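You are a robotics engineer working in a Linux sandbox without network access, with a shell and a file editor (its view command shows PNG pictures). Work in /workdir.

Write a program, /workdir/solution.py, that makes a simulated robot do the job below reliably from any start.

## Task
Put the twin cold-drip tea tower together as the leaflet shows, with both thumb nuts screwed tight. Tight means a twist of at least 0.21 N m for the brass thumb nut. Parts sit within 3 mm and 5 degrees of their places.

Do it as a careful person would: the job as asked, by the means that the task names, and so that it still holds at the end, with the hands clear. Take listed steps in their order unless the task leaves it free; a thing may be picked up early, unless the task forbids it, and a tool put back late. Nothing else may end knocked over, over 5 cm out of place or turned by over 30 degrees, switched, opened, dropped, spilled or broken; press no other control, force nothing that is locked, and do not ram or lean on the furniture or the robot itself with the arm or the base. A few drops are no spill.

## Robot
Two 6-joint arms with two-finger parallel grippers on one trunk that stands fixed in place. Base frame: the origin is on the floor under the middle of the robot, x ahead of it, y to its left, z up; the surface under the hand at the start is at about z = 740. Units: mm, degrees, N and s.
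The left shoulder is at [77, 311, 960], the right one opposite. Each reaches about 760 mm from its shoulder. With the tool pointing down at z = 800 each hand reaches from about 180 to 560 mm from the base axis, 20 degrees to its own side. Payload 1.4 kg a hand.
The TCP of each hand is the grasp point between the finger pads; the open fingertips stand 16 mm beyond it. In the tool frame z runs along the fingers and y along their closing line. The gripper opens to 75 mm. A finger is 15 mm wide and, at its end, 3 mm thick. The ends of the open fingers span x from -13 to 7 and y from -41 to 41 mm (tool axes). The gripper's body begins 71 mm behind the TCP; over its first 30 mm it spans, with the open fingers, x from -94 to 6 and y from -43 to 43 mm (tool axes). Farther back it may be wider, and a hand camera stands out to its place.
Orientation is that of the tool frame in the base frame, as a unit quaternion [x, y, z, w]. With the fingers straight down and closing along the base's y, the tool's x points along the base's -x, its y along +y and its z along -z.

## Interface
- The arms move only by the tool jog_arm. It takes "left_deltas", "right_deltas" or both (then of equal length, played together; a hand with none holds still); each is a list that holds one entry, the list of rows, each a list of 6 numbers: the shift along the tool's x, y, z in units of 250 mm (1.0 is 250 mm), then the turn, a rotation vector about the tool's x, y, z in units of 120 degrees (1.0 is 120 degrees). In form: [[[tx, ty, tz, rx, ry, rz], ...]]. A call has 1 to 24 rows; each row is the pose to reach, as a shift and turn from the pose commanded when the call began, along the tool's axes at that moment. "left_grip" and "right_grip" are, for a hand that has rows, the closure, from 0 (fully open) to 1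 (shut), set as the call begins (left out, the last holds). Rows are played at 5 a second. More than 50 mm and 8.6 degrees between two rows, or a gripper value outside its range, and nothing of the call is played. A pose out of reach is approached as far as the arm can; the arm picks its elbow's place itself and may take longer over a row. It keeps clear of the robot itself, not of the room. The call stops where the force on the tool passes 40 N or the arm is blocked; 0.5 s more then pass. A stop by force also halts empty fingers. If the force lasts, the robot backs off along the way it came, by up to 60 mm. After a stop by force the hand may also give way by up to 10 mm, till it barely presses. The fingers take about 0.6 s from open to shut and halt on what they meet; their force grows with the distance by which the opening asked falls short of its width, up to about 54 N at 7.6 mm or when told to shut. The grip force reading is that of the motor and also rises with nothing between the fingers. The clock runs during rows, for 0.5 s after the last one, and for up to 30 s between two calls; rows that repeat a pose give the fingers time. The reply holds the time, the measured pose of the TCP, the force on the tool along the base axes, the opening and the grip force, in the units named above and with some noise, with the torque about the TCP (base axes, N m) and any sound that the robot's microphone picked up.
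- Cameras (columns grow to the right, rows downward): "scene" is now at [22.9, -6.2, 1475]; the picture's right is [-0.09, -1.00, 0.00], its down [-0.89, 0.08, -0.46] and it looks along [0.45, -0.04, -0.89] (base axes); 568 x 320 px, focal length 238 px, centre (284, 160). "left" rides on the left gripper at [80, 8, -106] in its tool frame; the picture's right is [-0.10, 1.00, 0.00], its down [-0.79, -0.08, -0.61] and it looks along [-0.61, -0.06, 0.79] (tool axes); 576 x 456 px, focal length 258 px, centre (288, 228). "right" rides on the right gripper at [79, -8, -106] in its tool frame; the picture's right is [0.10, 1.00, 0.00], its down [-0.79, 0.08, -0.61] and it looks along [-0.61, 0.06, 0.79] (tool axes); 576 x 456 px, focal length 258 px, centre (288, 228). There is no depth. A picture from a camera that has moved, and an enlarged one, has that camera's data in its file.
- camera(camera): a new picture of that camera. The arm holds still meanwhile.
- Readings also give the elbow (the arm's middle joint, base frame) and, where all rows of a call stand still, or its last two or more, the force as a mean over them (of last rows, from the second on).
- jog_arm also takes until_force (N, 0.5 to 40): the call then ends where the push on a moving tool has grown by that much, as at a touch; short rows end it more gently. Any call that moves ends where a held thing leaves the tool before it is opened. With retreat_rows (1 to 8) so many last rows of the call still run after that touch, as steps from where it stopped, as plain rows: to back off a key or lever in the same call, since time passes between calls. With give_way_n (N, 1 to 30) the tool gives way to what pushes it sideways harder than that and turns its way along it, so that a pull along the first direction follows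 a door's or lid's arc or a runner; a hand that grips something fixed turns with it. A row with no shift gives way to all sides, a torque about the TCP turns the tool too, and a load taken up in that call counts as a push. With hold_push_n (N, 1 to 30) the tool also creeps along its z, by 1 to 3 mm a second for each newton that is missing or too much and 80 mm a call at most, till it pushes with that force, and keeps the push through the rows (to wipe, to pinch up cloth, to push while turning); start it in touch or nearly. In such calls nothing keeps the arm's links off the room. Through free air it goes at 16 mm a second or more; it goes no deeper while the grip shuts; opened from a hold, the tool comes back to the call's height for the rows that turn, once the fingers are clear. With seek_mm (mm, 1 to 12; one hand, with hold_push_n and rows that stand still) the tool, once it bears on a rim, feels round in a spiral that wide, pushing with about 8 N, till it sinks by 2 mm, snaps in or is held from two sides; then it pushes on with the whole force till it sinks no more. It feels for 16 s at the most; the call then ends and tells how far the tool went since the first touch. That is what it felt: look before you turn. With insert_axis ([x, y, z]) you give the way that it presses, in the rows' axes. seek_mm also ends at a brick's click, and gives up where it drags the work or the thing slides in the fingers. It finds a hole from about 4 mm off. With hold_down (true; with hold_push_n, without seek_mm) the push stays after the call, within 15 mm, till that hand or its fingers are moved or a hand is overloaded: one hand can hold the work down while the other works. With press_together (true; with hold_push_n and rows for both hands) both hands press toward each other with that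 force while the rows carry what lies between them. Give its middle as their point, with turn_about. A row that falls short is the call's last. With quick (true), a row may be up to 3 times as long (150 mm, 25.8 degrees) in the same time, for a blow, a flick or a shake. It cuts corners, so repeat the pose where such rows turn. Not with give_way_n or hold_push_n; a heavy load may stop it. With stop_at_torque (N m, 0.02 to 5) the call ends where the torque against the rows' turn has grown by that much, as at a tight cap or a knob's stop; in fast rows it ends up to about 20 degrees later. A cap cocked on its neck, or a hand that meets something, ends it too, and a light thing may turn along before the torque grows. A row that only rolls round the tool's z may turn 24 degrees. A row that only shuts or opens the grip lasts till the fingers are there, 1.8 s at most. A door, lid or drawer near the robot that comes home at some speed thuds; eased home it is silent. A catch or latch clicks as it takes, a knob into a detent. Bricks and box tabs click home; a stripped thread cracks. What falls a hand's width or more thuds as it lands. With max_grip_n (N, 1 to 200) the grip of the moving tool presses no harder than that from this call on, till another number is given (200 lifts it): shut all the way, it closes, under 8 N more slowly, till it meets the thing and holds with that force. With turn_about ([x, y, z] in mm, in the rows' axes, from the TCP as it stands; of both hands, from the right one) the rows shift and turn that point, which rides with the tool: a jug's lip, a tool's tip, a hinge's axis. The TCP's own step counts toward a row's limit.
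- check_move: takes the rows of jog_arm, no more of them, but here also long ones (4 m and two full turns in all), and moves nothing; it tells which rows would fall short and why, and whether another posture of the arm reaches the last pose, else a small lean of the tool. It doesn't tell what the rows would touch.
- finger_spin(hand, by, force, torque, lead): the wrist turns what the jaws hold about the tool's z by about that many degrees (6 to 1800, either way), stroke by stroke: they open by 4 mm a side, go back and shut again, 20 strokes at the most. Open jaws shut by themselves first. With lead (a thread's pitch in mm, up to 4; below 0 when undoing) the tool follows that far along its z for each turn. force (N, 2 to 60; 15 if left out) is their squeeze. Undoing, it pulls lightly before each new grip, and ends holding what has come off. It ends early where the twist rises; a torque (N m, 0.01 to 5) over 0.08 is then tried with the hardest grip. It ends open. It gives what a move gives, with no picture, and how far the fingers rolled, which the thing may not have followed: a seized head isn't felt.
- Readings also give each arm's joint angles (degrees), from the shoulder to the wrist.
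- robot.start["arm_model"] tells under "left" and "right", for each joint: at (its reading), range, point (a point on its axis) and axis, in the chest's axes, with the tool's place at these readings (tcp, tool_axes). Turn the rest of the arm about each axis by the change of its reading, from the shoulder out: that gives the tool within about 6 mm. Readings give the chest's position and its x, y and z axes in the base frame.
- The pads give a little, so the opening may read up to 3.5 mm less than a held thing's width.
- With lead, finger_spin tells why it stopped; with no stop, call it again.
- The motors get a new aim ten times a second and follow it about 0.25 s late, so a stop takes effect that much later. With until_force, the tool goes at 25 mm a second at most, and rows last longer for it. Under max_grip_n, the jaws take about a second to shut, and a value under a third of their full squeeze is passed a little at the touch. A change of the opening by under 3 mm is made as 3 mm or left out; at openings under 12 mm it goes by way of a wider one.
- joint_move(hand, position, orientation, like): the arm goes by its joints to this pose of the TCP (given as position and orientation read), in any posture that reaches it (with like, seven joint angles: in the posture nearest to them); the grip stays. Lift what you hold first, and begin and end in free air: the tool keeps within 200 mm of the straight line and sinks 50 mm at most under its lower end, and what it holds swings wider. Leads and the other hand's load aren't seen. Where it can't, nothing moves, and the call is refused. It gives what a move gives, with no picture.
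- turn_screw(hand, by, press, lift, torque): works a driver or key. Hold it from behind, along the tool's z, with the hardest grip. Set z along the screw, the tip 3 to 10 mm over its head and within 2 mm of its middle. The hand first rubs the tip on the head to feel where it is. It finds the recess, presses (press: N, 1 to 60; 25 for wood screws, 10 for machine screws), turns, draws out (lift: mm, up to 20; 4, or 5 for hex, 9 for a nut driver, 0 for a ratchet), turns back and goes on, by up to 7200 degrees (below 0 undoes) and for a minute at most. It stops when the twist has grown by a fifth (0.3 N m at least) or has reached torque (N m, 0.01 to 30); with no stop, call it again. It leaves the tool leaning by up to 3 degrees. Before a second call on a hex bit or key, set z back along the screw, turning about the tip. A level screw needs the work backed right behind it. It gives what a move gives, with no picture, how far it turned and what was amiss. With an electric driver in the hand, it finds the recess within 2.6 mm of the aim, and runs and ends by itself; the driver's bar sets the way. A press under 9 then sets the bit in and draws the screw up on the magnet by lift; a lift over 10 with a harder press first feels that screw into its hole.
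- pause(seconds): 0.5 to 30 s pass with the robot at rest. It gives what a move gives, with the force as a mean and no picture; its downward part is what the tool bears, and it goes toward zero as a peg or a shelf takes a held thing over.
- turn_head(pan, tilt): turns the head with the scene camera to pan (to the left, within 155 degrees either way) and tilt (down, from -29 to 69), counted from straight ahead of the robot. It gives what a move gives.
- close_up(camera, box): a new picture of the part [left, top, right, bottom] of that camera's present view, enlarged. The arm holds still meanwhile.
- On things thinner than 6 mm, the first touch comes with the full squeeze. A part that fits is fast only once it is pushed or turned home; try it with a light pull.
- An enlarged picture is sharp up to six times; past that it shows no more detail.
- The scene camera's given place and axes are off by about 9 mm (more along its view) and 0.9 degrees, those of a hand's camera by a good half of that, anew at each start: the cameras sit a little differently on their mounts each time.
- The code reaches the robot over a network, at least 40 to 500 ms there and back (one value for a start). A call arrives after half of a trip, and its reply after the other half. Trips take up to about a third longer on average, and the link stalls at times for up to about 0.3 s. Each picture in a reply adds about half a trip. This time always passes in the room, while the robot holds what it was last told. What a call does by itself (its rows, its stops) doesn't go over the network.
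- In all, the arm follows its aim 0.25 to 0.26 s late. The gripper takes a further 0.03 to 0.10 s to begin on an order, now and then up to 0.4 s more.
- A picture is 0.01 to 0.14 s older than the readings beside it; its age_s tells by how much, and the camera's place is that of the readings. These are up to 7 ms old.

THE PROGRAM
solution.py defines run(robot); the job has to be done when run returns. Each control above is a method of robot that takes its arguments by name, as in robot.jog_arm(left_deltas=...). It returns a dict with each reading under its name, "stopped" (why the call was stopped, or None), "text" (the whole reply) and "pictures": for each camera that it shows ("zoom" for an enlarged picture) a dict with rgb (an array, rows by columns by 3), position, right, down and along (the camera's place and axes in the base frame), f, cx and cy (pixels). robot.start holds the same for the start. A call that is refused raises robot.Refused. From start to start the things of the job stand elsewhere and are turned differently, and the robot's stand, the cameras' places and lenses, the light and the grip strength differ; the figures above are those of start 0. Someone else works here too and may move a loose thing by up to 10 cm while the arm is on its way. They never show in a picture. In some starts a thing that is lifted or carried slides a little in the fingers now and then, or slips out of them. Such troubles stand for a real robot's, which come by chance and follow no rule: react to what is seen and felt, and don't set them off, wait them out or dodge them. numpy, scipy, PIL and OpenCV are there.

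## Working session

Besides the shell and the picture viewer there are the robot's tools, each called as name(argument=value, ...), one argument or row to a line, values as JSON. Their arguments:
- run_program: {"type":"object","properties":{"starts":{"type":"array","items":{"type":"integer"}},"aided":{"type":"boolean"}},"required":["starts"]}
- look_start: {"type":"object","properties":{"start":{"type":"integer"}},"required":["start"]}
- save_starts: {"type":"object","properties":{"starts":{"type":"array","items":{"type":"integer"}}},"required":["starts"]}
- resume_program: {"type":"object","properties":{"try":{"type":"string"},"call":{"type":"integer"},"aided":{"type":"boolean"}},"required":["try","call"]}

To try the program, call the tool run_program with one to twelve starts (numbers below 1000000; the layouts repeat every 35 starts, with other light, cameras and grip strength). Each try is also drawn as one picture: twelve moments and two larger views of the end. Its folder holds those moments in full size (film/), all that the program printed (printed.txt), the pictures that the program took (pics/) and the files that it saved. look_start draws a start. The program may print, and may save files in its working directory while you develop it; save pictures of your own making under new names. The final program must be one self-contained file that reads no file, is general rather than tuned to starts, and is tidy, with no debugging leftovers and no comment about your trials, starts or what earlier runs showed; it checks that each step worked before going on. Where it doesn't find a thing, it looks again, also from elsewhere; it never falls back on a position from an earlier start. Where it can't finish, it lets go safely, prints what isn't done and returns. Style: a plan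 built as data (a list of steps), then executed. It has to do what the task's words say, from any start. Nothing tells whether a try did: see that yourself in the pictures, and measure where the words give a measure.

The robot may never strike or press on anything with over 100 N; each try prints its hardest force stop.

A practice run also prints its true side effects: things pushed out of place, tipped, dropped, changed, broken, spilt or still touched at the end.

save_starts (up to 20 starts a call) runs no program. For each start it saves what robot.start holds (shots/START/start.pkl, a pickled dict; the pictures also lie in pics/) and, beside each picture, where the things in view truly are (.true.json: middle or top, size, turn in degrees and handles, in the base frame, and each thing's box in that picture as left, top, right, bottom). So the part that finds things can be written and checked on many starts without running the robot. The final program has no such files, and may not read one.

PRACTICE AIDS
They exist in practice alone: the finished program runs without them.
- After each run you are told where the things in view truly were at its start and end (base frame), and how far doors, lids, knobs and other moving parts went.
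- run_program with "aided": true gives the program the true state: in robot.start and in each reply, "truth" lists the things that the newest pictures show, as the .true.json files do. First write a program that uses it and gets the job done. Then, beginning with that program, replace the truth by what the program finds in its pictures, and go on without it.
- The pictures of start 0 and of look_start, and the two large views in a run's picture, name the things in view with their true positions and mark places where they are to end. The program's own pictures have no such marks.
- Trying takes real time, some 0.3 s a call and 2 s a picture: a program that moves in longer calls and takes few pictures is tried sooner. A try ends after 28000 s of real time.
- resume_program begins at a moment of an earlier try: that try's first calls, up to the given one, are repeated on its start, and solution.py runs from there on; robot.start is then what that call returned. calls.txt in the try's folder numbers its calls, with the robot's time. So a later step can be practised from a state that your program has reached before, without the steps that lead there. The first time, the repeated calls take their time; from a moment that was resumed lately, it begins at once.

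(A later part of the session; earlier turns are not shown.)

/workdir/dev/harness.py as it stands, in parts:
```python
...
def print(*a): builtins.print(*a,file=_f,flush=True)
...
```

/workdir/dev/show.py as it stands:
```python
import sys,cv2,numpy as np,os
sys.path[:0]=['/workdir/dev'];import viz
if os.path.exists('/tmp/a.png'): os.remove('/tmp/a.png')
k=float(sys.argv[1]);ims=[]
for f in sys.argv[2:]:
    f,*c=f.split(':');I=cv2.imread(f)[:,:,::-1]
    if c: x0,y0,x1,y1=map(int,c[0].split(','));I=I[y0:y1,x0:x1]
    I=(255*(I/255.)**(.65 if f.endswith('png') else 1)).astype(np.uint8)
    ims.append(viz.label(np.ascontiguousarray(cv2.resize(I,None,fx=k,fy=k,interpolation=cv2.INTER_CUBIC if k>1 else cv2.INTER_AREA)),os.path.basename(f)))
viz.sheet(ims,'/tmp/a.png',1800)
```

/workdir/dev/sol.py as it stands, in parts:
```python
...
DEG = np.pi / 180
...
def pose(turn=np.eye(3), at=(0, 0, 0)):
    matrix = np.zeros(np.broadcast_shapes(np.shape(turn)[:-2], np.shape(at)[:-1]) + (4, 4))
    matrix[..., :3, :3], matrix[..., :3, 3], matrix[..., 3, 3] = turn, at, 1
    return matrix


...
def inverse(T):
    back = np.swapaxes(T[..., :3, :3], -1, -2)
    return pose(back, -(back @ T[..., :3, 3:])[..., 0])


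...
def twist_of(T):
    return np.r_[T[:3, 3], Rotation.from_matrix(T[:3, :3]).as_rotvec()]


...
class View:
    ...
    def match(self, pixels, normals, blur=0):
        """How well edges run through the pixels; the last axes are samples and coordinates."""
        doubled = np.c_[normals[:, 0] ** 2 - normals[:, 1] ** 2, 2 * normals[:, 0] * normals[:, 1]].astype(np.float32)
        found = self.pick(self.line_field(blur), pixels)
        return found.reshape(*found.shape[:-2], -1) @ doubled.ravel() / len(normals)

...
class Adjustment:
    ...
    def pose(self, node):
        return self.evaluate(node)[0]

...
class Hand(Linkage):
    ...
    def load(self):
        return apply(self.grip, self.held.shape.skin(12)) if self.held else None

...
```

```bash
cd /workdir && export OPENBLAS_NUM_THREADS=1 && ls runs/034_start231/pics | grep png | awk -F_ '$1>=410 && $1<=440' | tr '\n' ' '; python3 - <<'E'
import pickle,numpy as np
np.set_printoptions(precision=2,suppress=True)
log=pickle.load(open('runs/034_start231/log.pkl','rb'))
for n in range(391,397):
    name,kw,r=log[n];print(n,name,{k:v for k,v in kw.items() if 'delta' not in k},r.get('right_position'),r.get('right_orientation'),{k:(v['position'],v['along']) for k,v in r['pictures'].items()})
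E
grep -n "^39[0-9] " runs/034_start231/calls.txt; sed -n 1,200p src/30_fitting.py | sed -n 1,120p
```

```text
412_zoom.png 413_zoom.png 418_zoom.png 419_zoom.png 424_zoom.png 425_zoom.png 427_zoom.png 428_zoom.png 431_zoom.png 432_zoom.png 436_zoom.png 437_zoom.png 439_zoom.png 440_zoom.png 391 close_up {'camera': 'right', 'box': [218, 63, 366, 180]} None None {'zoom': (array([ 245.6,  -85.3, 1084.1]), array([ 0.57,  0.66, -0.48]))}
392 close_up {'camera': 'scene', 'box': [226, 147, 321, 200]} None None {'zoom': (array([  28.1,   -6.5, 1479.9]), array([ 0.51, -0.05, -0.86]))}
393 jog_arm {'right_grip': 0.56} [188.4, -78.8, 885.4] [0.002, 1.0, 0.022, 0.023] {}
394 close_up {'camera': 'right', 'box': [218, 82, 356, 191]} None None {'zoom': (array([105.1, -90.2, 986. ]), array([ 0.64,  0.09, -0.76]))}
395 close_up {'camera': 'scene', 'box': [263, 206, 357, 259]} None None {'zoom': (array([  28.1,   -6.5, 1479.9]), array([ 0.51, -0.05, -0.86]))}
396 jog_arm {} [40.2, -526.6, 1061.0] [0.678, 0.698, -0.229, 0.023] {}
390:390 673.8 s jog_arm
391:391 673.9 s close_up
392:392 674.0 s close_up
393:393 678.8 s jog_arm
394:394 678.9 s close_up
395:395 678.9 s close_up
396:396 684.6 s jog_arm
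397:397 686.1 s jog_arm
398:398 686.2 s close_up
399:399 686.3 s close_up


# ---------------------------------------------------------------------------- fitting outlines to pictures

GRAZING = 6.0         # mm; an edge that this much shift of the eye would hide cannot be told from the one before it


class View:
    """A picture with its lens, and the solids of the robot that hide things in it."""

    def __init__(self, rgb, f, centre, blockers=np.zeros((0, FACES, 4))):
        self.rgb, self.f, self.centre, self.blockers = rgb, f, np.array(centre) - 0.5, blockers
        self.size = np.array(rgb.shape[1::-1])
        self.forget()
        self.grain = max(0.35, np.median(np.linalg.norm(np.diff(self.smooth()[::3], axis=1), axis=2)))

    def forget(self):
        self._smooth, self._lines = None, {}

    def smooth(self):
        if self._smooth is None:
            self._smooth = cv2.GaussianBlur(self.rgb.astype(np.float32), (0, 0), 0.6)
        return self._smooth

    def line_field(self, blur):
        """Direction of the edge at each pixel as a doubled angle, with a length that tends to 1 on clear edges."""
        if 0 not in self._lines:
            image = cv2.GaussianBlur(self.smooth(), (0, 0), 0.6)
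            gx, gy = (cv2.Sobel(image, -1, *d, scale=1 / 8) for d in ((1, 0), (0, 1)))
            xx, yy, xy = (np.einsum("ijk,ijk->ij", a, b) for a, b in ((gx, gx), (gy, gy), (gx, gy)))
            self._lines[0] = np.dstack([xx - yy, 2 * xy]) / (xx + yy + np.float32(1.2 * self.grain) ** 2)[..., None]
        if blur not in self._lines:
            self._lines[blur] = cv2.GaussianBlur(self._lines[0], (0, 0), blur) * np.float32(np.hypot(1, blur / 1.5))
        return self._lines[blur]

    def project(self, local):
        return local[..., :2] / np.maximum(local[..., 2:], 1) * self.f + self.centre

    def inside(self, pixels, border=3):
        return ((pixels >= border) & (pixels <= self.size - 1 - border)).all(-1)

    def visible(self, camera, local, solids):
        """Which points, given in the camera's frame, are in the picture with nothing before them."""
        keep = self.inside(self.project(local)) & (local[:, 2] > 18)
        keep[keep] = ~hidden(local[keep], np.zeros(3), np.vstack([solids @ camera, self.blockers]))
        return keep

    def outline(self, camera, shape, T, others, spacing=5):
        """The visible points of a shape's edges, their normals in the picture, their edge numbers, and pixels per mm."""
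        relative = inverse(camera) @ T
        scale = self.f / np.linalg.norm(apply(relative, shape.centre()))
        eye = inverse(relative)[:3, 3]
        points, tangents, edges = shape.contour(eye, spacing / scale)
        local = apply(relative, points)
        along = self.project(apply(relative, points + 0.1 * tangents)) - self.project(local)
        keep = np.linalg.norm(along, axis=1) * np.abs(local[:, 2]) > 0.015 * self.f
        for side in SIDES:
            keep[keep] = ~hidden(points[keep], eye + side * GRAZING * UP, grown(shape.planes, -shape.see_through))
        keep[keep] = self.visible(camera, local[keep], grown(others, -0.6))
        return points[keep], unit(along[keep])[:, ::-1] * (1, -1), edges[keep], scale

    def covered(self):
        """Which pixels show the robot."""
        grid = np.stack(np.meshgrid(*(np.arange(3, n, 6) for n in self.size)), -1)
        rays = np.dstack([(grid - self.centre) / self.f, np.ones(grid.shape[:2])])
        coarse = hidden(2000 * rays.reshape(-1, 3), np.zeros(3), self.blockers).reshape(grid.shape[:2])
        return cv2.resize(coarse.astype(np.uint8), tuple(self.size), interpolation=cv2.INTER_NEAREST) > 0

    def tints(self):
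        """Logarithms of red and of blue over green at each pixel."""
        logs = np.log(self.smooth() + 4)
        return logs[..., ::2] - logs[..., 1:2]

    def pick(self, image, pixels):
        """Values of an image of the picture's size at the pixels."""
        x = np.clip(pixels[..., 0] + 0.5, 0, self.size[0] - 1).astype(np.int32)
        y = np.clip(pixels[..., 1] + 0.5, 0, self.size[1] - 1).astype(np.int32)
        return np.take(image.reshape(-1, *image.shape[2:]), y * self.size[0] + x, axis=0)

    def match(self, pixels, normals, blur=0):
        """How well edges run through the pixels; the last axes are samples and coordinates."""
        doubled = np.c_[normals[:, 0] ** 2 - normals[:, 1] ** 2, 2 * normals[:, 0] * normals[:, 1]].astype(np.float32)
        found = self.pick(self.line_field(blur), pixels)
        return found.reshape(*found.shape[:-2], -1) @ doubled.ravel() / len(normals)

    def edge_offsets(self, pixels, normals, reach):
        """Distance along each normal to the nearest clear edge, and how clear that edge is (0 to 1)."""
        steps = np.arange(-np.ceil(reach) - 1.5, np.ceil(reach) + 1.6, 0.5)
        along = np.c_[-normals[:, 1], normals[:, 0]]
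        grid = pixels[:, None] + steps[:, None] * normals[:, None]
        colours = sum(cv2.remap(self.smooth(), (grid + k * along[:, None]).astype(np.float32), None,
                                cv2.INTER_LINEAR, borderMode=cv2.BORDER_REPLICATE) for k in (-2, -1, 0, 1, 2)) / 5
        slope = np.linalg.norm(colours[:, 3:] - colours[:, :-3], axis=2) / 1.5
        slope = (slope[:, 1:] + slope[:, :-1]) / 2
        steps = steps[2:-2]
        left, middle, right = slope[:, :-2], slope[:, 1:-1], slope[:, 2:]
        clear = middle ** 2 / (middle ** 2 + (2 * self.grain) ** 2)
        merit = np.where((middle >= left) & (middle > right),
                         clear * middle ** 0.3 * np.exp(-0.5 * (steps[1:-1] / (0.6 * reach)) ** 2), 0)
        best = np.arange(len(pixels)), merit.argmax(1)
        bend = np.minimum(left[best] - 2 * middle[best] + right[best], -1e-6)
        offsets = steps[1:-1][best[1]] + np.clip(0.25 * (left[best] - right[best]) / bend, -0.25, 0.25)
        return offsets, np.where(merit[best] > 0, clear[best], 0)


class Node:
    """A pose: its parent's, then a fixed step, then a twist made of the unknowns in columns."""

    def __init__(self, parent, step, columns=None, basis=None):
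        self.parent, self.step, self.columns, self.basis = parent, step, columns, basis


def under(parent, node):
    """The same chain of steps and unknowns, hung from another node."""
    return parent if node is None else Node(under(parent, node.parent), node.step, node.columns, node.basis)


class Sighting:
    """One shape in one picture, and what its edges say about the pose between them."""
```

```bash
cd /workdir && export OPENBLAS_NUM_THREADS=1 && python3 - <<'E'
import pickle,numpy as np
np.set_printoptions(precision=2,suppress=True)
log=pickle.load(open('runs/034_start179/log.pkl','rb'))
for n in range(70,78):
    name,kw,r=log[n];print(n,name,r.get('right_position'),r.get('right_joint angles'),r.get('right_contact_force'),r.get('stopped'),r['text'][:200] if n==73 else '')
print(log[73][2]['text'])
log=pickle.load(open('runs/034_start188/log.pkl','rb'))
E
sed -n '/STEP 13/,/#520/p' runs/034_start188/out.txt | grep -v "locate" | cut -c1-150 | head -40; python3 dev/show.py 1.5 runs/034_start179/v/0275_map.jpg:0,0,700,660
```

```text
70 jog_arm [226.5, -76.1, 846.5] [27.8, 12.3, 0.0, 135.5, 33.4, 60.3, 87.7] [-0.4, -0.6, 0.5] None 
71 close_up None None None None 
72 close_up None None None None 
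73 jog_arm [216.0, -59.9, 815.7] [32.1, 17.6, 0.0, 138.5, 22.8, 60.2, 92.6] [0.2, -0.3, 1.0] None t: 136.3
left_position: [24.6, 496.9, 1016.3]
left_orientation: [0.765, -0.642, -0.036, -0.028]
left_contact_force: [0.4, 0.0, 0.5]
left_moment: [0.03, 0.03, 0.04]
left_width: 75.0
left_finger_force: 
74 jog_arm [211.7, -54.3, 800.8] [33.6, 20.6, 0.0, 139.6, 17.8, 60.2, 94.5] [0.4, 0.2, 0.8] None 
75 jog_arm [208.0, -48.3, 786.9] [35.2, 23.6, 0.0, 140.3, 13.2, 60.2, 96.3] [0.1, -1.4, 0.3] None 
76 joint_move [208.3, -48.5, 787.2] [35.1, 23.6, 0.0, 140.3, 13.2, 60.1, 96.2] [0.3, 0.1, -0.6] None 
77 jog_arm [27.6, -497.9, 1013.3] [-99.5, -9.9, 0.0, 105.4, 79.7, 89.8, 0.4] [1.2, -0.3, -1.5] None 
t: 136.3
left_position: [24.6, 496.9, 1016.3]
left_orientation: [0.765, -0.642, -0.036, -0.028]
left_contact_force: [0.4, 0.0, 0.5]
left_moment: [0.03, 0.03, 0.04]
left_width: 75.0
left_finger_force: 0.1
left_joint angles: [-100.0, -10.3, 0.0, 105.0, 80.1, 90.3, 0.0]
left_elbow: [65.1, 273.1, 1220.1]
right_position: [216.0, -59.9, 815.7]
right_orientation: [0.484, 0.836, 0.127, -0.223]
right_contact_force: [0.2, -0.3, 1.0]
right_moment: [-0.02, 0.06, 0.01]
right_width: 75.0
right_finger_force: 0.0
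right_joint angles: [32.1, 17.6, 0.0, 138.5, 22.8, 60.2, 92.6]
right_elbow: [143.8, -247.1, 1212.2]
right joints allow a turn about the tool's z of: [20.0, -170.0]
chest position: [-0.1, -0.1, 960.0]
chest axes: [[1.0, 0.0, 0.0], [0.0, 1.0, 0.0], [0.0, 0.0, 1.0]]
head pan, tilt: [-5.0, 58.9]
STEP 13 fit part: shelf at 0 mm along, 234 mm up
  #477 drag left [4.19 -44.76 1.89] 32 9 392 11.00 0.37 10.10
  #477 drag left [4.19 -44.76 1.89] 46 9 392 11.00 0.37 12.20
  #477 drag left [4.19 -44.76 1.89] 60 9 392 11.00 0.37 14.30
  #477 drag left [-4.19 44.76 -1.89] 32 8 392 9.19 0.45 9.80
  #477 drag left [-4.19 44.76 -1.89] 46 8 392 9.19 0.45 11.90
  #477 drag left [-4.19 44.76 -1.89] 60 8 392 9.19 0.45 14.00
  #477 drag right [4.19 -44.76 1.89] 32 0 392 -47.55 0.00 -46.41
  #477 drag right [4.19 -44.76 1.89] 46 0 392 -47.55 0.00 -44.31
  #477 drag right [4.19 -44.76 1.89] 60 0 392 -47.55 0.00 -42.21
  #477 drag right [-4.19 44.76 -1.89] 32 0 392 -101.00 0.00 -97.34
  #477 drag right [-4.19 44.76 -1.89] 46 0 392 -101.00 0.00 -95.24
  #477 drag right [-4.19 44.76 -1.89] 60 0 392 -101.00 0.00 -93.14
  #480 confirm sh:0.95/57 | sh:0.92/164
  #480 confirmed [-0.69 2.09 7.1 1.9 -2.26 0.81]
  #481    flipped False
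  #484 at grasp [-1.03 -1.04 -0.46 -0.04 -0.04 -0.25]
  #489 confirm sh:0.82/122 | sh:0.96/159
  #489 confirmed [-2.65 8.1 7.89 1.92 -2.24 -6.64]
  #489 grasp left 5.86 6.89 [219.36 248 752.19] [14 56 6] 36.00 [-76.47 0 18.85] [322.01 -48.97 974]
  #492 confirm sh:0.88/89 | sh:0.93/97
  #492 confirmed [-0.13 0.41 -0.11 -0.05 -0.08 -0.02]
  #493    flipped False
  #496 at grasp [1.19 -1.08 1.13 0.12 0.15 0.02]
  #497 shut [2.26 0.13 0.72 0.1 0.32 -0.2] 55.10
  #499 tower 2 0.78 508 [-0.16 -0.28 0 0 0 0.05]
  #502 sight sh:0.89/136 TW:0.82/555 | sh:0.86/129 TW:0.00/0
  #502 doubt [1.02 0.86 0.96] grip change [1.66 0.77 1.76 0.02 -13.6 0.27]
  #502 head 0.29 0.06
  #502    flipped True
fit part: shelf at 0 mm along, 234 mm up: a move is out of the left arm's reach
  #506    flipped True
  #509 put down [-0.13 0.84 0.17 0.1 -0.04 0.1]
  #522 tower 2 0.86 694 [-0.29 -0.35 0 0 0 -0.01]
  #522 gone tank [324.56 -377.4 773.9] 0.33 105
  #522 found tank [306.18 -376.51 768.92] 90.26 [0.67 0.83 112] 1.46
  #522 grasp left 14.64 8.99 [218.28 247.32 752.08] [14 56 6] 0.00 [-50 0 20] [395 475 740]
  #525 confirm sh:0.89/58 | sh:0.94/136
  #525 confirmed [0.9 1.96 0.3 -0.06 -0.15 0.46]
  #526    flipped False
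```

View /tmp/a.png

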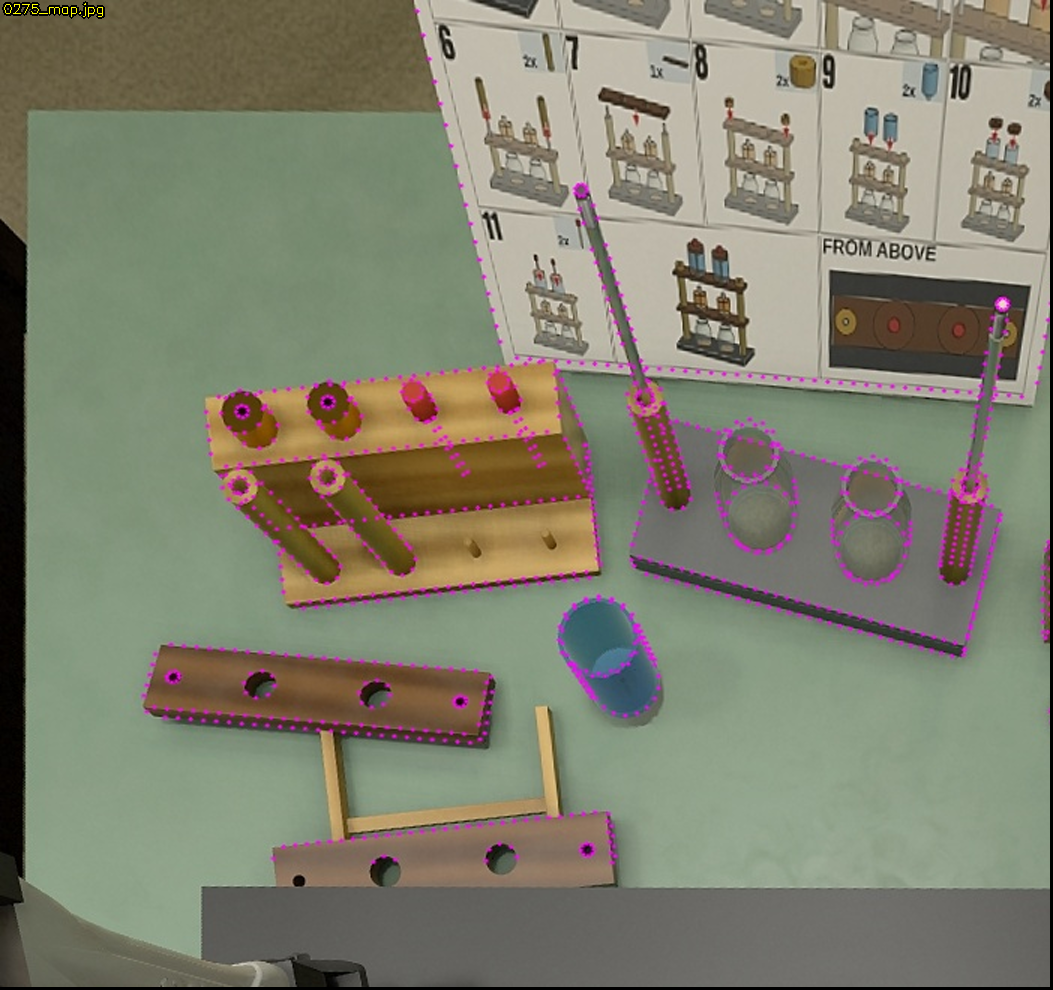

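```bash
cd /workdir && export OPENBLAS_NUM_THREADS=1 && python3 - <<'E'
import pickle,numpy as np
log=pickle.load(open('runs/034_start179/log.pkl','rb'))
t=log[75][2]['text'];print([l for l in t.split('\n') if 'reach' in l or 'row' in l], t[:150])
E
grep -l binds runs/034_*/out.txt; for r in $(grep -l binds runs/034_*/out.txt); do echo $r; sed -n '/STEP 22/,$p' $r | grep "grasp\|shut\|binds\|STEP" | cut -c1-150; done
```

```text
["right hand out of reach, approached as far as the arm can: row 4 (row 4: the arm would meet the robot's body; short by 4.0 mm and 0.0 degrees)"] t: 140.3
left_position: [24.6, 496.9, 1016.3]
left_orientation: [0.765, -0.642, -0.036, -0.028]
left_contact_force: [-0.4, -0.5, 0.1]
left_moment: [0.
runs/034_start177/out.txt
runs/034_start203/out.txt
runs/034_start211/out.txt
runs/034_start233/out.txt
runs/034_start236/out.txt
runs/034_start177/out.txt
STEP 22 fit part: needle at -45 mm along, 253 mm up
  #977 grasp right 23.98 10.65 [485.92 228.08 743] [90.5 18 6] 80.00 [-0 -5.91 91.54] [388.21 12.97 993]
  #983 at grasp [-3.9 0.96 -0.08 -0.03 -0.05 0.14]
  #984 shut [-4.55 0.6 0.42 0.1 -0.26 0.45] 16.50
  #985 binds 28 5.30 [8.3 15.7 -7.9]
  #987 binds 36.92 10.22 [1.8 4.5 -4.6]
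  #990 binds 54.55 40.91 [-0.9 -1.6 -1.5]
  #992 binds 72.38 57.81 [-0.4 -0.1 -2.2]
  #994 binds 90.58 77.53 [-0.3 -0.5 -0.8]
  #996 binds 105 91.30 [-0.3 0.3 -1.5]
STEP 23 fit part: needle at 45 mm along, 253 mm up
  #1025 grasp left 24.92 10.56 [475.83 287.23 743] [90.5 18 6] 80.00 [2.95 -5.12 91.54] [337.1 -60.05 993]
  #1033 at grasp [0.51 0.2 -2.44 0.13 -0.04 0.16]
  #1034 shut [1.56 -0.06 -1.1 0.35 0.46 -0.46] 16.50
runs/034_start203/out.txt
STEP 22 fit part: needle at -45 mm along, 253 mm up
  #1002 grasp right 22.50 9.51 [514.99 249.27 743] [90.5 18 6] 80.00 [1.53 -5.71 91.54] [493.3 75.18 993]
  #1010 at grasp [1.91 -1.98 0.5 0.23 0.42 -0.2]
  #1011 shut [-0.13 -0.74 0.81 -0.14 0.11 0.19] 16.50
  #1012 binds 28 13.28 [2 3 -1.7]
  #1014 binds 42.61 28.64 [3.3 4.6 -2.1]
  #1016 binds 58.29 41.12 [1.1 0.1 -1.3]
  #1018 binds 71.18 50.85 [1.2 0.9 -1.7]
  #1020 binds 80.73 65.51 [9.7 16.8 -3.1]
  #1022 binds 104.51 86.47 [-0.5 0 -1.3]
STEP 23 fit part: needle at 45 mm along, 253 mm up
  #1057 grasp left 23.60 10.00 [512.17 309.21 743] [90.5 18 6] 80.00 [4.18 -4.18 91.54] [464.67 -8.71 993]
  #1067 at grasp [-0.07 -0.88 0.31 -0.16 -0.05 -0.3]
  #1068 shut [-0.37 -1.45 0.37 -0.16 -0.05 -0.29] 16.50
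runs/034_start211/out.txt
STEP 22 fit part: needle at -45 mm along, 253 mm up
  #1026 grasp left 24.47 10.32 [556.29 318.01 743] [90.5 18 6] 80.00 [-1.53 -5.71 91.54] [490.04 93.08 993]
  #1034 at grasp [-0.74 2.43 -1.12 -0.26 -0 0.31]
  #1035 shut [-1.87 1.83 -0.29 -0.11 -0.4 0.64] 16.40
  #1036 binds 28 4.36 [1.9 0.4 -6.3]
STEP 23 fit part: needle at 45 mm along, 253 mm up
  #1070 grasp left 23.62 10.03 [532.79 262.81 743] [90.5 18 6] 80.00 [-1.53 -5.71 91.54] [463.73 5.41 993]
  #1077 at grasp [-0.35 2.06 -1.56 -0.16 0.03 -0.04]
  #1078 shut [0.23 1.39 -0.76 0.42 -0.23 0.2] 16.40
runs/034_start233/out.txt
STEP 22 fit part: needle at -45 mm along, 253 mm up
  #995 grasp left 22.97 9.65 [552.88 280.34 743] [90.5 18 6] 80.00 [-2.95 -5.12 91.54] [484.23 77.99 993]
  #1002 at grasp [-1.54 0.35 0.14 0.08 -0.37 0.41]
  #1003 shut [-1.81 -0.77 1.16 0.25 -0.41 0.27] 16.30
  #1004 binds 28 7.72 [2.2 0.7 -6.5]
STEP 23 fit part: needle at 45 mm along, 253 mm up
  #1039 grasp left 23.36 9.96 [554.59 220.37 743] [90.5 18 6] 80.00 [-2.95 -5.12 91.54] [400.57 50.82 993]
  #1045 at grasp [-2.1 0.44 0.77 0.11 -0.05 0.37]
  #1046 shut [-2.16 0.29 0.49 0.24 -0.07 -0.04] 16.30
  #1047 binds 28 4.44 [1.4 -0.7 -4.1]
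runs/034_start236/out.txt
STEP 22 fit part: needle at -45 mm along, 253 mm up
  #965 grasp left 22.72 9.72 [520.02 247.58 743] [90.5 18 6] 80.00 [1.53 -5.71 91.54] [463.52 -60.28 993]
  #974 at grasp [-1.41 -0.63 -0.42 0.11 -0.04 -0.36]
  #975 shut [-1.81 0.09 0.1 -0.13 -0.06 -0.3] 16.30
  #976 binds 28 6.14 [2 0.1 -6.9]
  #978 binds 33.37 9.52 [1.2 -0.5 -6]
  #980 binds 37.16 12.68 [0.2 -1.5 -5.9]
  #982 binds 40.95 15.77 [1 0.4 -6.2]
  #984 binds 43.29 18.10 [2.6 -0.8 -7]
  #986 binds 45.29 21.02 [0.4 -0.2 -5.5]
  #988 binds 48.23 23.21 [2 -0.6 -4.6]
  #990 binds 51.02 26.67 [1.5 -0.4 -5.3]
  #992 binds 54.32 28.62 [-1.6 -0.3 -8.5]
  #994 binds 55.71 30.93 [1 -0.4 -5.5]
fit part: needle at -45 mm along, 253 mm up: the needle binds in its hole
  #1012 grasp right 25.73 10.52 [488.68 248.41 742.99] [90.5 18 6] 80.00 [1.53 -5.71 91.54] [463.52 -60.28 993]
  #1021 at grasp [0.97 -1.45 0.86 0.37 0.07 -0.02]
  #1022 shut [-0.68 1.34 0.23 -0.31 -0.22 0.2] 16.70
  #1026 binds 81.43 64.81 [3.9 8.2 -2.6]
  #1028 binds 95.73 76.03 [2 1.2 -2.2]
STEP 23 fit part: needle at 45 mm along, 253 mm up
  #1057 grasp right 24.19 10.26 [492.73 187.73 743] [90.5 18 6] 80.00 [-0 -5.91 91.54] [447.14 28.77 993]
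  #1065 at grasp [0.36 -0.64 -0.5 0.18 0.19 -0.22]
  #1066 shut [-0.43 1.65 -0.21 -0.36 0.1 0.38] 16.70
```

```bash
cd /workdir && export OPENBLAS_NUM_THREADS=1 && cat > dev/t_lift2.py <<'E'
import sys;sys.path[:0]=['dev']
from off import *
import pickle,re,glob
for d in sys.argv[1:]:
    L=open(d+'/out.txt').read().split('\n');log=pickle.load(open(d+'/log.pkl','rb'))
    step=0;hand=None
    for l in L:
        if l.startswith('STEP'): step=int(l.split()[1])
        m=re.match(r'  #(\d+) grasp (\w+) .*?\] \[.*?\] (\S+) ',l)
        if m: hand=m.group(2);pitch=m.group(3)
        m=re.match(r'  #(\d+) shut (.*)',l)
        if m and step>=22:
            n=int(m.group(1));a=log[n][2];b=log[n+1][2]
            P=lambda r:pose(Rotation.from_quat(r[hand+'_orientation']).as_matrix(),r[hand+'_position'])
            print(d[-12:],n,hand,pitch,np.round(P(b)[:3,3]-P(a)[:3,3],1),np.round(twist_of(inverse(P(a))@P(b))[3:]/DEG,1),a[hand+'_contact_force'],b[hand+'_contact_force'],np.round(a[hand+'_joint angles']).astype(int).tolist())
E
python3 dev/t_lift2.py runs/030_* runs/032_* runs/033_* runs/034_* | cut -c1-190; grep -h "needle\|caddy" runs/034_start236/truth.txt | awk -F'[# ]' '$2>960 && $2<1030'
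```

```text
030_start143 989 left 80.00 [ 0.9  0.7 89.5] [-0.1  0.3 -0.2] [-0.5, 1.8, 0.0] [0.4, 0.1, -2.2] [11, 40, 0, 140, -76, 63, -4]
030_start143 1033 left 80.00 [ 0.4  0.7 89.6] [-0.   0.4 -0.2] [-0.8, 1.2, 0.9] [-1.1, 1.0, -2.2] [27, 40, 0, 136, -75, 94, 2]
030_start161 870 left 80.00 [ 1.6 -2.6 91.4] [ 0.3  0.  -0.4] [-0.8, -1.6, 1.1] [-1.2, -0.2, -2.2] [-20, 31, 0, 155, -76, 27, -18]
030_start161 928 left 80.00 [-0.2  1.7 88.6] [ 0.3  0.3 -0.1] [-3.0, -0.2, 7.0] [-0.3, -0.3, -2.0] [-11, 30, 0, 149, -63, 22, -23]
030_start163 1065 left 80.00 [ 0.3  1.  88.9] [-0.   0.5 -0.2] [2.6, 1.2, 0.3] [-0.1, -0.1, -1.4] [-9, 42, 0, 132, -72, 53, -7]
030_start163 1111 left 80.00 [ 0.3  0.1 91.3] [-0.1  0.5 -0.2] [-1.0, -0.5, 0.1] [0.3, 0.3, -2.4] [0, 42, 0, 132, -74, 63, -5]
030_start164 955 left 80.00 [ 0.5  0.6 90.9] [ 0.4  0.1 -0.3] [-0.6, -1.2, 0.7] [1.0, -0.7, -0.7] [-10, 39, 0, 138, -73, 46, -12]
030_start164 999 left 80.00 [ 0.6  0.3 90.7] [-0.2  0.4 -0.2] [-1.9, 0.1, 0.8] [0.5, -0.1, -2.0] [0, 40, 0, 137, -74, 56, -9]
030_start166 961 left 80.00 [ 0.6  0.1 89.9] [-0.   0.5 -0.5] [-2.5, 0.1, 2.0] [0.0, 0.0, -1.4] [-9, 39, 0, 137, -74, 42, -9]
030_start166 997 left 80.00 [-8.1  0.2 54.2] [-0.5  4.8 -5.3] [-5.2, 2.2, 3.9] [-0.5, 0.4, -7.9] [-4, 41, 0, 128, -64, 33, -14]
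030_start166 1080 left 70.00 [-0.3  1.2 90. ] [0.3 0.3 0. ] [0.8, 1.1, 0.5] [-0.1, -0.9, -1.0] [66, 52, 0, 86, 51, 99, -49]
030_start167 887 left 80.00 [ 0.9  0.4 91.4] [ 0.1  0.2 -0.3] [-0.9, -1.0, 0.9] [3.2, 1.3, -3.0] [-27, 37, 0, 140, -70, 33, -19]
030_start167 929 left 80.00 [ 0.1  1.  90.5] [-0.1  0.4 -0.5] [0.4, 0.1, 2.0] [0.7, -0.9, -4.2] [-20, 36, 0, 137, -59, 25, -26]
030_start169 877 left 80.00 [ 0.8  1.  88.9] [-0.2  0.4  0.4] [1.1, 0.4, 1.3] [0.4, -0.3, -1.7] [41, 37, 0, 138, -69, 140, 17]
030_start169 906 left 80.00 [ 1.8  1.1 89.4] [-0.3  0.6  0.4] [-0.5, 0.2, 1.2] [-0.7, 0.0, -3.0] [44, 39, 0, 136, -74, 129, 12]
033_start176 931 left 80.00 [ 1.2 -0.2 89.1] [-0.   0.4 -0.2] [-3.3, -0.4, 1.9] [-0.5, -0.2, -0.6] [-18, 43, 0, 124, -59, 37, -18]
033_start176 971 left 80.00 [ 0.3  0.9 89.6] [ 0.1  0.4 -0.4] [-0.7, 0.4, 0.9] [1.3, 0.2, -3.0] [-10, 41, 0, 134, -69, 44, -15]
033_start180 906 left 80.00 [-8.5  0.8 67.8] [-0.1  4.  -3.9] [-1.2, -0.5, 0.8] [-2.1, 0.1, -1.7] [-2, 42, 0, 128, -68, 45, -13]
033_start180 951 left 80.00 [ 2.   1.5 89.4] [-0.4  0.4 -0.1] [-0.9, 0.0, 1.9] [-2.1, -0.4, -1.8] [2, 42, 0, 126, -63, 36, -16]
033_start181 914 left 80.00 [ 4.4 -3.8 90.1] [0.1 0.  1.1] [-6.4, 1.6, 5.2] [-4.5, -1.4, -0.9] [-14, 43, 0, 123, -54, 34, -16]
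033_start181 957 left 80.00 [ 1.2 -0.3 87.7] [0.2 0.4 0.4] [-1.9, 0.7, 0.6] [-0.1, -0.7, -1.4] [24, 46, 0, 119, -56, 144, 14]
033_start188 1121 left 80.00 [ 1.4  0.3 89.1] [ 0.1  0.5 -0.5] [-3.4, 1.8, 3.1] [0.5, -0.8, -1.3] [-7, 33, 0, 141, -50, 19, -30]
033_start188 1157 left 80.00 [ 0.4 -1.1 87.9] [-0.   0.3 -0.5] [-1.9, -0.5, 4.5] [-0.9, 0.0, -2.0] [3, 35, 0, 144, -67, 29, -18]
033_start190 904 left 80.00 [ 1.7 -0.8 90.5] [-0.   0.2  0.2] [-1.2, 1.1, 0.9] [0.0, 0.3, -2.1] [25, 39, 0, 138, -75, 132, 13]
033_start190 945 left 80.00 [-5.6  1.2 56.6] [-0.9  4.5 -5.2] [-4.5, 2.6, 3.9] [0.2, 0.6, -8.3] [2, 41, 0, 129, -65, 36, -10]
033_start191 892 left 80.00 [-0.6  0.  85.9] [ 0.2  0.7 -0.2] [-2.2, 0.5, 4.4] [-0.7, -2.0, -0.8] [-9, 37, 0, 134, -60, 25, -18]
033_start191 931 left 80.00 [ 1.  -2.1 89.6] [-0.1  0.3  0.1] [-4.0, 2.7, 5.0] [-0.4, -0.5, -1.4] [1, 39, 0, 136, -67, 35, -11]
033_start207 913 left 80.00 [ 1.5  0.8 89.8] [-0.   0.6 -0.3] [-1.0, 1.0, 0.9] [-0.4, 0.3, -0.7] [-1, 43, 0, 127, -66, 44, -13]
033_start207 952 right 80.00 [ 0.1 -1.2 83.5] [ 0.   0.4 -0.3] [-1.6, -2.0, 0.5] [0.0, 0.5, -1.9] [53, 61, 0, 82, -39, 130, 6]
033_start208 868 left 80.00 [ 0.5 -0.3 90.8] [-0.2  0.4  0.5] [-0.4, 0.2, 0.5] [0.0, 0.4, -2.1] [25, 40, 0, 132, -68, 144, 16]
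033_start208 903 left 80.00 [-12.8   0.4  48. ] [-0.1  6.5 -5.5] [-4.2, 1.2, 3.4] [0.9, 0.0, -7.8] [2, 40, 0, 131, -71, 48, -8]
034_start175 1069 left 80.00 [ 1.   0.1 22.4] [-0.   0.4  0.3] [-1.3, -0.1, 1.0] [1.5, 0.3, -2.0] [20, 39, 0, 137, -74, 132, 14]
034_start175 1109 left 70.00 [-0.6 -0.1 22.2] [-0.2  0.3 -0.3] [-2.9, -0.6, 0.3] [-0.4, 0.3, -1.5] [-1, 35, 0, 123, -38, 41, -20]
034_start177 984 right 80.00 [-2.3 -0.5  5.5] [-0.4  0.9 -0.2] [-1.2, -2.7, 0.8] [8.3, 15.7, -7.9] [64, 71, 0, 57, -25, 147, 12]
034_start177 1034 left 80.00 [ 0.   0.2 24.4] [-0.1  0.1  0.3] [0.5, 0.0, 0.7] [0.9, 0.7, -3.0] [25, 33, 0, 146, -70, 152, 24]
034_start188 919 left 80.00 [ 0.3  0.2 26.2] [-0.1  0.3  0.3] [1.1, -1.0, -0.8] [1.8, 0.1, -2.9] [38, 33, 0, 149, -70, 150, 20]
034_start188 957 left 70.00 [ 0.1  0.1 22.4] [-0.1  0.3 -0.2] [0.3, 0.5, 0.5] [0.7, 0.2, -2.2] [6, 25, 0, 140, -38, 35, -30]
034_start190 928 left 80.00 [ 0.4 -0.7 24.2] [-0.   0.2  0. ] [0.2, -0.6, 0.7] [1.7, -0.3, -2.9] [26, 39, 0, 138, -75, 132, 13]
034_start190 980 right 80.00 [-0.7 -0.9 18. ] [-0.1  0.8 -0.5] [0.3, -0.1, 0.6] [1.4, 1.7, -2.0] [53, 60, 0, 86, -44, 124, 4]
034_start203 1011 right 80.00 [-2.5 -1.2 13.3] [-0.5  0.9 -0.4] [-0.5, 0.3, 0.2] [2.0, 3.0, -1.7] [58, 80, 0, 42, -17, 131, 8]
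034_start203 1068 left 80.00 [-0.3  0.3 25.1] [0.1 0.  0.1] [-1.0, 1.0, 1.0] [0.2, 0.0, -0.3] [18, 39, 0, 131, -58, 154, 22]
034_start208 900 left 80.00 [ 1.1  0.6 23.9] [-0.2  0.1  0.2] [-0.6, 1.0, 0.7] [1.3, 0.1, -2.1] [26, 39, 0, 133, -68, 144, 16]
034_start208 935 left 80.00 [-0.7  0.  23.2] [-0.   0.3  0.2] [-1.4, 0.1, 1.7] [0.0, 0.1, -2.9] [28, 41, 0, 131, -72, 132, 10]
034_start211 1035 left 80.00 [-6.1  3.3  4.2] [-0.7  2.8 -1.7] [-1.8, -0.3, 0.7] [1.9, 0.4, -6.3] [-18, 44, 0, 124, -60, 37, -18]
034_start211 1078 left 80.00 [ 0.   0.1 25.2] [-0.1 -0.  -0.1] [-0.8, 0.7, 1.5] [1.4, -0.3, -2.0] [-11, 41, 0, 134, -70, 43, -15]
034_start233 1003 left 80.00 [-5.2  0.7  7.7] [ 0.1  3.1 -1.4] [-0.8, -0.4, 0.9] [2.2, 0.7, -6.5] [-10, 41, 0, 132, -72, 52, -7]
034_start233 1046 left 80.00 [-7.1  0.8  4.4] [-0.2  3.5 -1.5] [-1.0, -0.3, 1.1] [1.4, -0.7, -4.1] [0, 41, 0, 134, -75, 62, -5]
034_start236 975 left 80.00 [-5.  -0.7  5.8] [0.7 3.1 1.5] [-0.9, -0.3, 1.8] [2.0, 0.1, -6.9] [20, 39, 0, 139, -76, 130, 9]
034_start236 1022 right 80.00 [ 1.4 -2.1 17.2] [ 0.2  0.8 -0. ] [-0.2, -0.2, 0.6] [5.8, 11.9, -5.0] [61, 71, 0, 60, -30, 132, 10]
034_start236 1066 right 80.00 [-0.4 -1.3 20.3] [-0.1  0.3 -0.2] [-1.0, -1.8, 1.0] [1.7, 2.4, -1.2] [60, 66, 0, 71, -30, 146, 17]
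034_start239 941 left 80.00 [ 0.5 -1.4 23. ] [0.  0.3 0.3] [-1.1, 1.2, 0.4] [0.8, -0.4, -2.1] [42, 37, 0, 137, -69, 141, 18]
034_start239 987 left 80.00 [ 0.8 -0.5 22.3] [-0.   0.4  0.3] [0.5, -0.1, 0.0] [0.4, 0.3, -2.5] [45, 39, 0, 135, -72, 130, 13]
#975 drip needle [527.0, 243.0, 791.0] -83.0 1
#976 drip needle [521.0, 242.0, 795.0] -84.0 2
#977 drip needle [522.0, 243.0, 796.0] -82.0 2
#978 drip needle [518.0, 243.0, 798.0] -83.0 3
#979 drip needle [521.0, 243.0, 799.0] -81.0 3
#980 drip needle [516.0, 242.0, 801.0] -83.0 4
#981 drip needle [521.0, 243.0, 803.0] -81.0 4
#982 drip needle [517.0, 243.0, 804.0] -82.0 4
#983 drip needle [520.0, 243.0, 806.0] -81.0 4
#984 drip needle [517.0, 242.0, 807.0] -82.0 5
#985 drip needle [519.0, 243.0, 808.0] -81.0 5
#986 drip needle [514.0, 243.0, 810.0] -82.0 6
#987 drip needle [517.0, 243.0, 811.0] -80.0 7
#988 drip needle [514.0, 243.0, 812.0] -82.0 8
#989 drip needle [517.0, 243.0, 814.0] -80.0 8
#990 drip needle [512.0, 243.0, 816.0] -81.0 9
#991 drip needle [516.0, 244.0, 817.0] -80.0 10
#992 drip needle [511.0, 244.0, 817.0] -81.0 10
#993 drip needle [515.0, 244.0, 819.0] -81.0 11
#994 drip needle [510.0, 244.0, 820.0] -81.0 12
#995 drip needle [514.0, 244.0, 821.0] -81.0 13
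#996 drip needle [521.0, 245.0, 821.0] -83.0 18
#998 drip needle [495.0, 243.0, 790.0] -52.0 0
#1022 drip needle [495.0, 243.0, 791.0] -53.0 1
#1023 drip needle [494.0, 242.0, 806.0] -53.0 0
#1024 drip needle [494.0, 242.0, 825.0] -53.0 0
#1025 drip needle [494.0, 242.0, 843.0] -53.0 0
#1026 drip needle [493.0, 242.0, 854.0] -53.0 0
#1027 drip needle [493.0, 242.0, 859.0] -54.0 0
#1028 drip needle [492.0, 241.0, 866.0] -54.0 1
#1029 drip needle [494.0, 243.0, 873.0] -54.0 1
```

```bash
cd /workdir && export OPENBLAS_NUM_THREADS=1 && cat dev/t_seat.py; cat dev/final.py; for s in 233 208 203 236 177; do echo == $s; sed -n '/STEP 7 /,/STEP 11 /p' runs/034_start$s/out.txt | grep "STEP\|home?\|seated [0-9]" | cut -c1-150; done
```

```text
import sys,re,numpy as np,collections
E=collections.defaultdict(list)
for run in sorted(sys.argv[1:]):
    L=[]
    for l in open(run+'/truth.txt'):
        m=re.match(r'#(\d+) (.*) \[(.*)\] (\S+) (\S+)',l)
        if m: L.append((int(m[1]),m[2].split()[-1],np.array(eval(m[3])),float(m[4]) if m[4]!='None' else 0))
    for l in open(run+'/out.txt'):
        if m:=re.match(r'STEP \d+ \w+ \w+: (\w+) at (\S+) mm along, (\S+)',l): k,x,z=m[1],float(m[2]),float(m[3]);home=None
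        if m:=re.match(r'  #(\d+) home\? (\S+) (\S+)',l): home=float(m[2])
        if m:=re.match(r'  #(\d+) seated (\S+) (\S+) \[(.*)\]',l):
            n=int(m[1]);tw=np.array(m[4].split(),float);b=[e for e in L if e[1]=='base' and e[0]<=n][-1]
            a=np.radians(b[3]);R=np.array([[np.cos(a),np.sin(a)],[-np.sin(a),np.cos(a)]]);R=-R if R[0,0]>0 else R
            c=[R@(e[2][:2]-b[2][:2])-(x,0) for e in L if e[1]==k and n-8<=e[0]<=n and 0<e[2][2]-740-z<60];c=[v for v in c if np.hypot(*v)<12]
            if c: E[k].append((*c[-1],*tw[:2],home or 0))
for k,v in E.items():
    v=np.array(v);print(k,len(v),'true',np.sort(np.hypot(v[:,0],v[:,1])).round(1)[::-1][:8],'err rms',np.sqrt(((v[:,:2]-v[:,2:4])**2).mean(0)).round(2),'max',np.hypot(*(v[:,:2]-v[:,2:4]).T).max().round(1),'| worst (true, seen, held)',[(round(np.hypot(*r[:2]),1),round(np.hypot(*r[2:4]),1),r[4]) for r in v[np.argsort(-np.hypot(v[:,0],v[:,1]))[:3]].tolist()])
import sys,re,numpy as np,glob
SEATS={'spacer':[(112,812),(112,924)],'flask':[(45,796)],'shelf':[(0,868),(0,980)],'chamber':[(45,890)],'filter':[(45,913)],'nut':[(112,994)],'tank':[(45,1012)],'lid':[(45,1060)],'needle':[(45,1040)]}
for run in sorted(sys.argv[1:]):
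    L=[]
    for l in open(run+'/truth.txt'):
        m=re.match(r'#(\d+) (.*) \[(.*)\] (\S+) (\S+)',l)
        if m: L.append((int(m[1]),m[2].split()[-1],np.array(eval(m[3])),float(m[4]) if m[4]!='None' else 0,float(m[5]) if m[5]!='None' else 0))
    B=[e for e in L if e[1]=='base']
    if not B: print(run,'no base');continue
    b=B[-1];a=np.radians(b[3]);R=np.array([[np.cos(a),np.sin(a)],[-np.sin(a),np.cos(a)]])
    if R[0,0]>0: R=-R
    o=[]
    for k,S in SEATS.items():
        w=[]
        for x,z in S:
            for s in ((-1,1) if x else (1,)):
                c=[(R@(e[2][:2]-b[2][:2])-(s*x,0),e[2][2]-z,e[4]) for e in L if e[1]==k]
                c=[e for e in c if np.hypot(*e[0])<12 and abs(e[1])<14]
                w.append('%.1f/%d%s'%(np.hypot(*c[-1][0]),c[-1][1],'/t%d'%c[-1][2] if c[-1][2]>1 else '') if c else '-')
        o.append(k[:2]+' '+' '.join(w))
    print(run[5:],'base moved %.0f'%np.linalg.norm(B[0][2]-b[2]),'|',' | '.join(o))
== 233
STEP 7 fit part: chamber at -45 mm along, 114 mm up
  #294 home? 1.25 13.67
  #297 home? 1.51 1.02
  #300 home? 1.16 0.33
  #305 seated 1.26 -0.19 [0.94 -0.95 -0.19 -0.06 -0.13 0]
STEP 8 fit part: chamber at 45 mm along, 114 mm up
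  #328 home? 0.51 12.02
  #333 home? 0.54 0.05
  #338 seated 0.30 0.21 [0.25 -0.2 0.21 0.07 -0.11 -0]
STEP 9 fit part: filter at -45 mm along, 139 mm up
  #364 home? 1.78 40.24
  #368 home? 0.82 2.72
  #371 home? 0.58 1.32
  #376 seated 0.31 0.18 [0.53 -0.33 0.18 -0.2 -0.49 0]
STEP 10 fit part: filter at 45 mm along, 139 mm up
  #401 home? 2.75 40.40
  #405 home? 0.79 0.74
  #410 seated 1.32 0.44 [-0.68 -0.87 0.44 0.18 -0.36 0]
STEP 11 fit part: spacer at -112 mm along, 134 mm up
== 208
STEP 7 fit part: chamber at -45 mm along, 114 mm up
  #299 home? 0.94 12.19
  #302 home? 0.22 1.15
  #307 seated 0.48 0.97 [-0.39 -0.02 0.97 0.28 -0.07 0]
STEP 8 fit part: chamber at 45 mm along, 114 mm up
  #328 home? 1.19 13.36
  #331 home? 1.01 1.25
  #336 seated 1.02 1.12 [-0.79 0.53 1.12 -0.27 0.09 0]
STEP 9 fit part: filter at -45 mm along, 139 mm up
  #357 home? 3.90 40.56
  #361 home? 1.37 2.02
  #366 seated 1.94 1.25 [-0.4 -1.56 1.25 0.38 -0.57 0]
STEP 10 fit part: filter at 45 mm along, 139 mm up
  #393 home? 1.17 42.86
  #399 home? 0.95 2.35
  #404 seated 1.01 1.29 [0.14 0.86 1.29 -0.22 0.11 0]
STEP 11 fit part: spacer at -112 mm along, 134 mm up
== 203
STEP 7 fit part: chamber at -45 mm along, 114 mm up
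  #317 home? 1.27 14.50
  #322 home? 1.12 1.64
  #327 seated 0.71 0.58 [-0.32 -0.65 0.58 0 0.09 0]
STEP 8 fit part: chamber at 45 mm along, 114 mm up
  #355 home? 0.47 14.30
  #358 home? 0.30 0.90
  #363 seated 0.50 0.64 [0.15 -0.79 0.64 -0.49 -0.05 -0]
STEP 9 fit part: filter at -45 mm along, 139 mm up
  #406 home? 0.79 40.91
  #410 home? 0.61 0.80
  #415 seated 0.95 0.60 [-0.27 0.59 0.6 -0.55 0.06 0]
STEP 10 fit part: filter at 45 mm along, 139 mm up
  #439 home? 0.98 40.37
  #443 home? 0.19 0.96
  #448 seated 0.24 -0.21 [0.11 0.15 -0.21 0.12 0.2 -0]
STEP 11 fit part: spacer at -112 mm along, 134 mm up
== 236
STEP 7 fit part: chamber at -45 mm along, 114 mm up
  #320 home? 1.46 11.17
  #323 home? 0.76 1.09
  #328 seated 0.59 0.94 [-0.08 -0.47 0.94 0.12 -0.26 0]
STEP 8 fit part: chamber at 45 mm along, 114 mm up
  #355 home? 1.27 11.83
  #358 home? 1.36 0.97
  #363 seated 1.07 0.72 [1.03 0.24 0.72 0.17 0.05 -0]
STEP 9 fit part: filter at -45 mm along, 139 mm up
  #386 home? 1.10 39.49
  #390 home? 0.55 0.62
  #395 seated 0.61 0.25 [-0.55 -0.43 0.25 -0.23 0.01 0]
STEP 10 fit part: filter at 45 mm along, 139 mm up
  #421 home? 1.17 41.20
  #425 home? 1.35 0.80
  #430 seated 1.04 0.35 [0.97 0.36 0.35 -0.39 -0.2 0]
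STEP 11 fit part: spacer at -112 mm along, 134 mm up
== 177
STEP 7 fit part: chamber at -45 mm along, 114 mm up
  #298 home? 2.32 13.73
  #301 home? 0.73 0.37
  #306 seated 0.36 0.32 [0.35 -0.39 0.32 -0.2 -0.17 0]
STEP 8 fit part: chamber at 45 mm along, 114 mm up
  #328 home? 0.83 13.79
  #331 home? 0.40 1.18
  #336 seated 1.07 0.14 [0.87 0.41 0.14 0.04 0.2 -0]
STEP 9 fit part: filter at -45 mm along, 139 mm up
  #367 home? 0.43 42.46
  #373 home? 1.51 0.66
  #376 home? 2.15 0.80
  #379 home? 1.64 0.64
  #387 seated 1.13 0.15 [1.12 -0.24 0.15 -0.38 0.02 0]
STEP 10 fit part: filter at 45 mm along, 139 mm up
  #409 home? 1.78 38.79
  #413 home? 1.47 2.20
  #416 home? 1.46 2.10
  #419 home? 1.27 1.73
  #424 seated 1.44 0.09 [0.63 1.13 0.09 -0.39 -0.31 -0]
STEP 11 fit part: spacer at -112 mm along, 134 mm up
```

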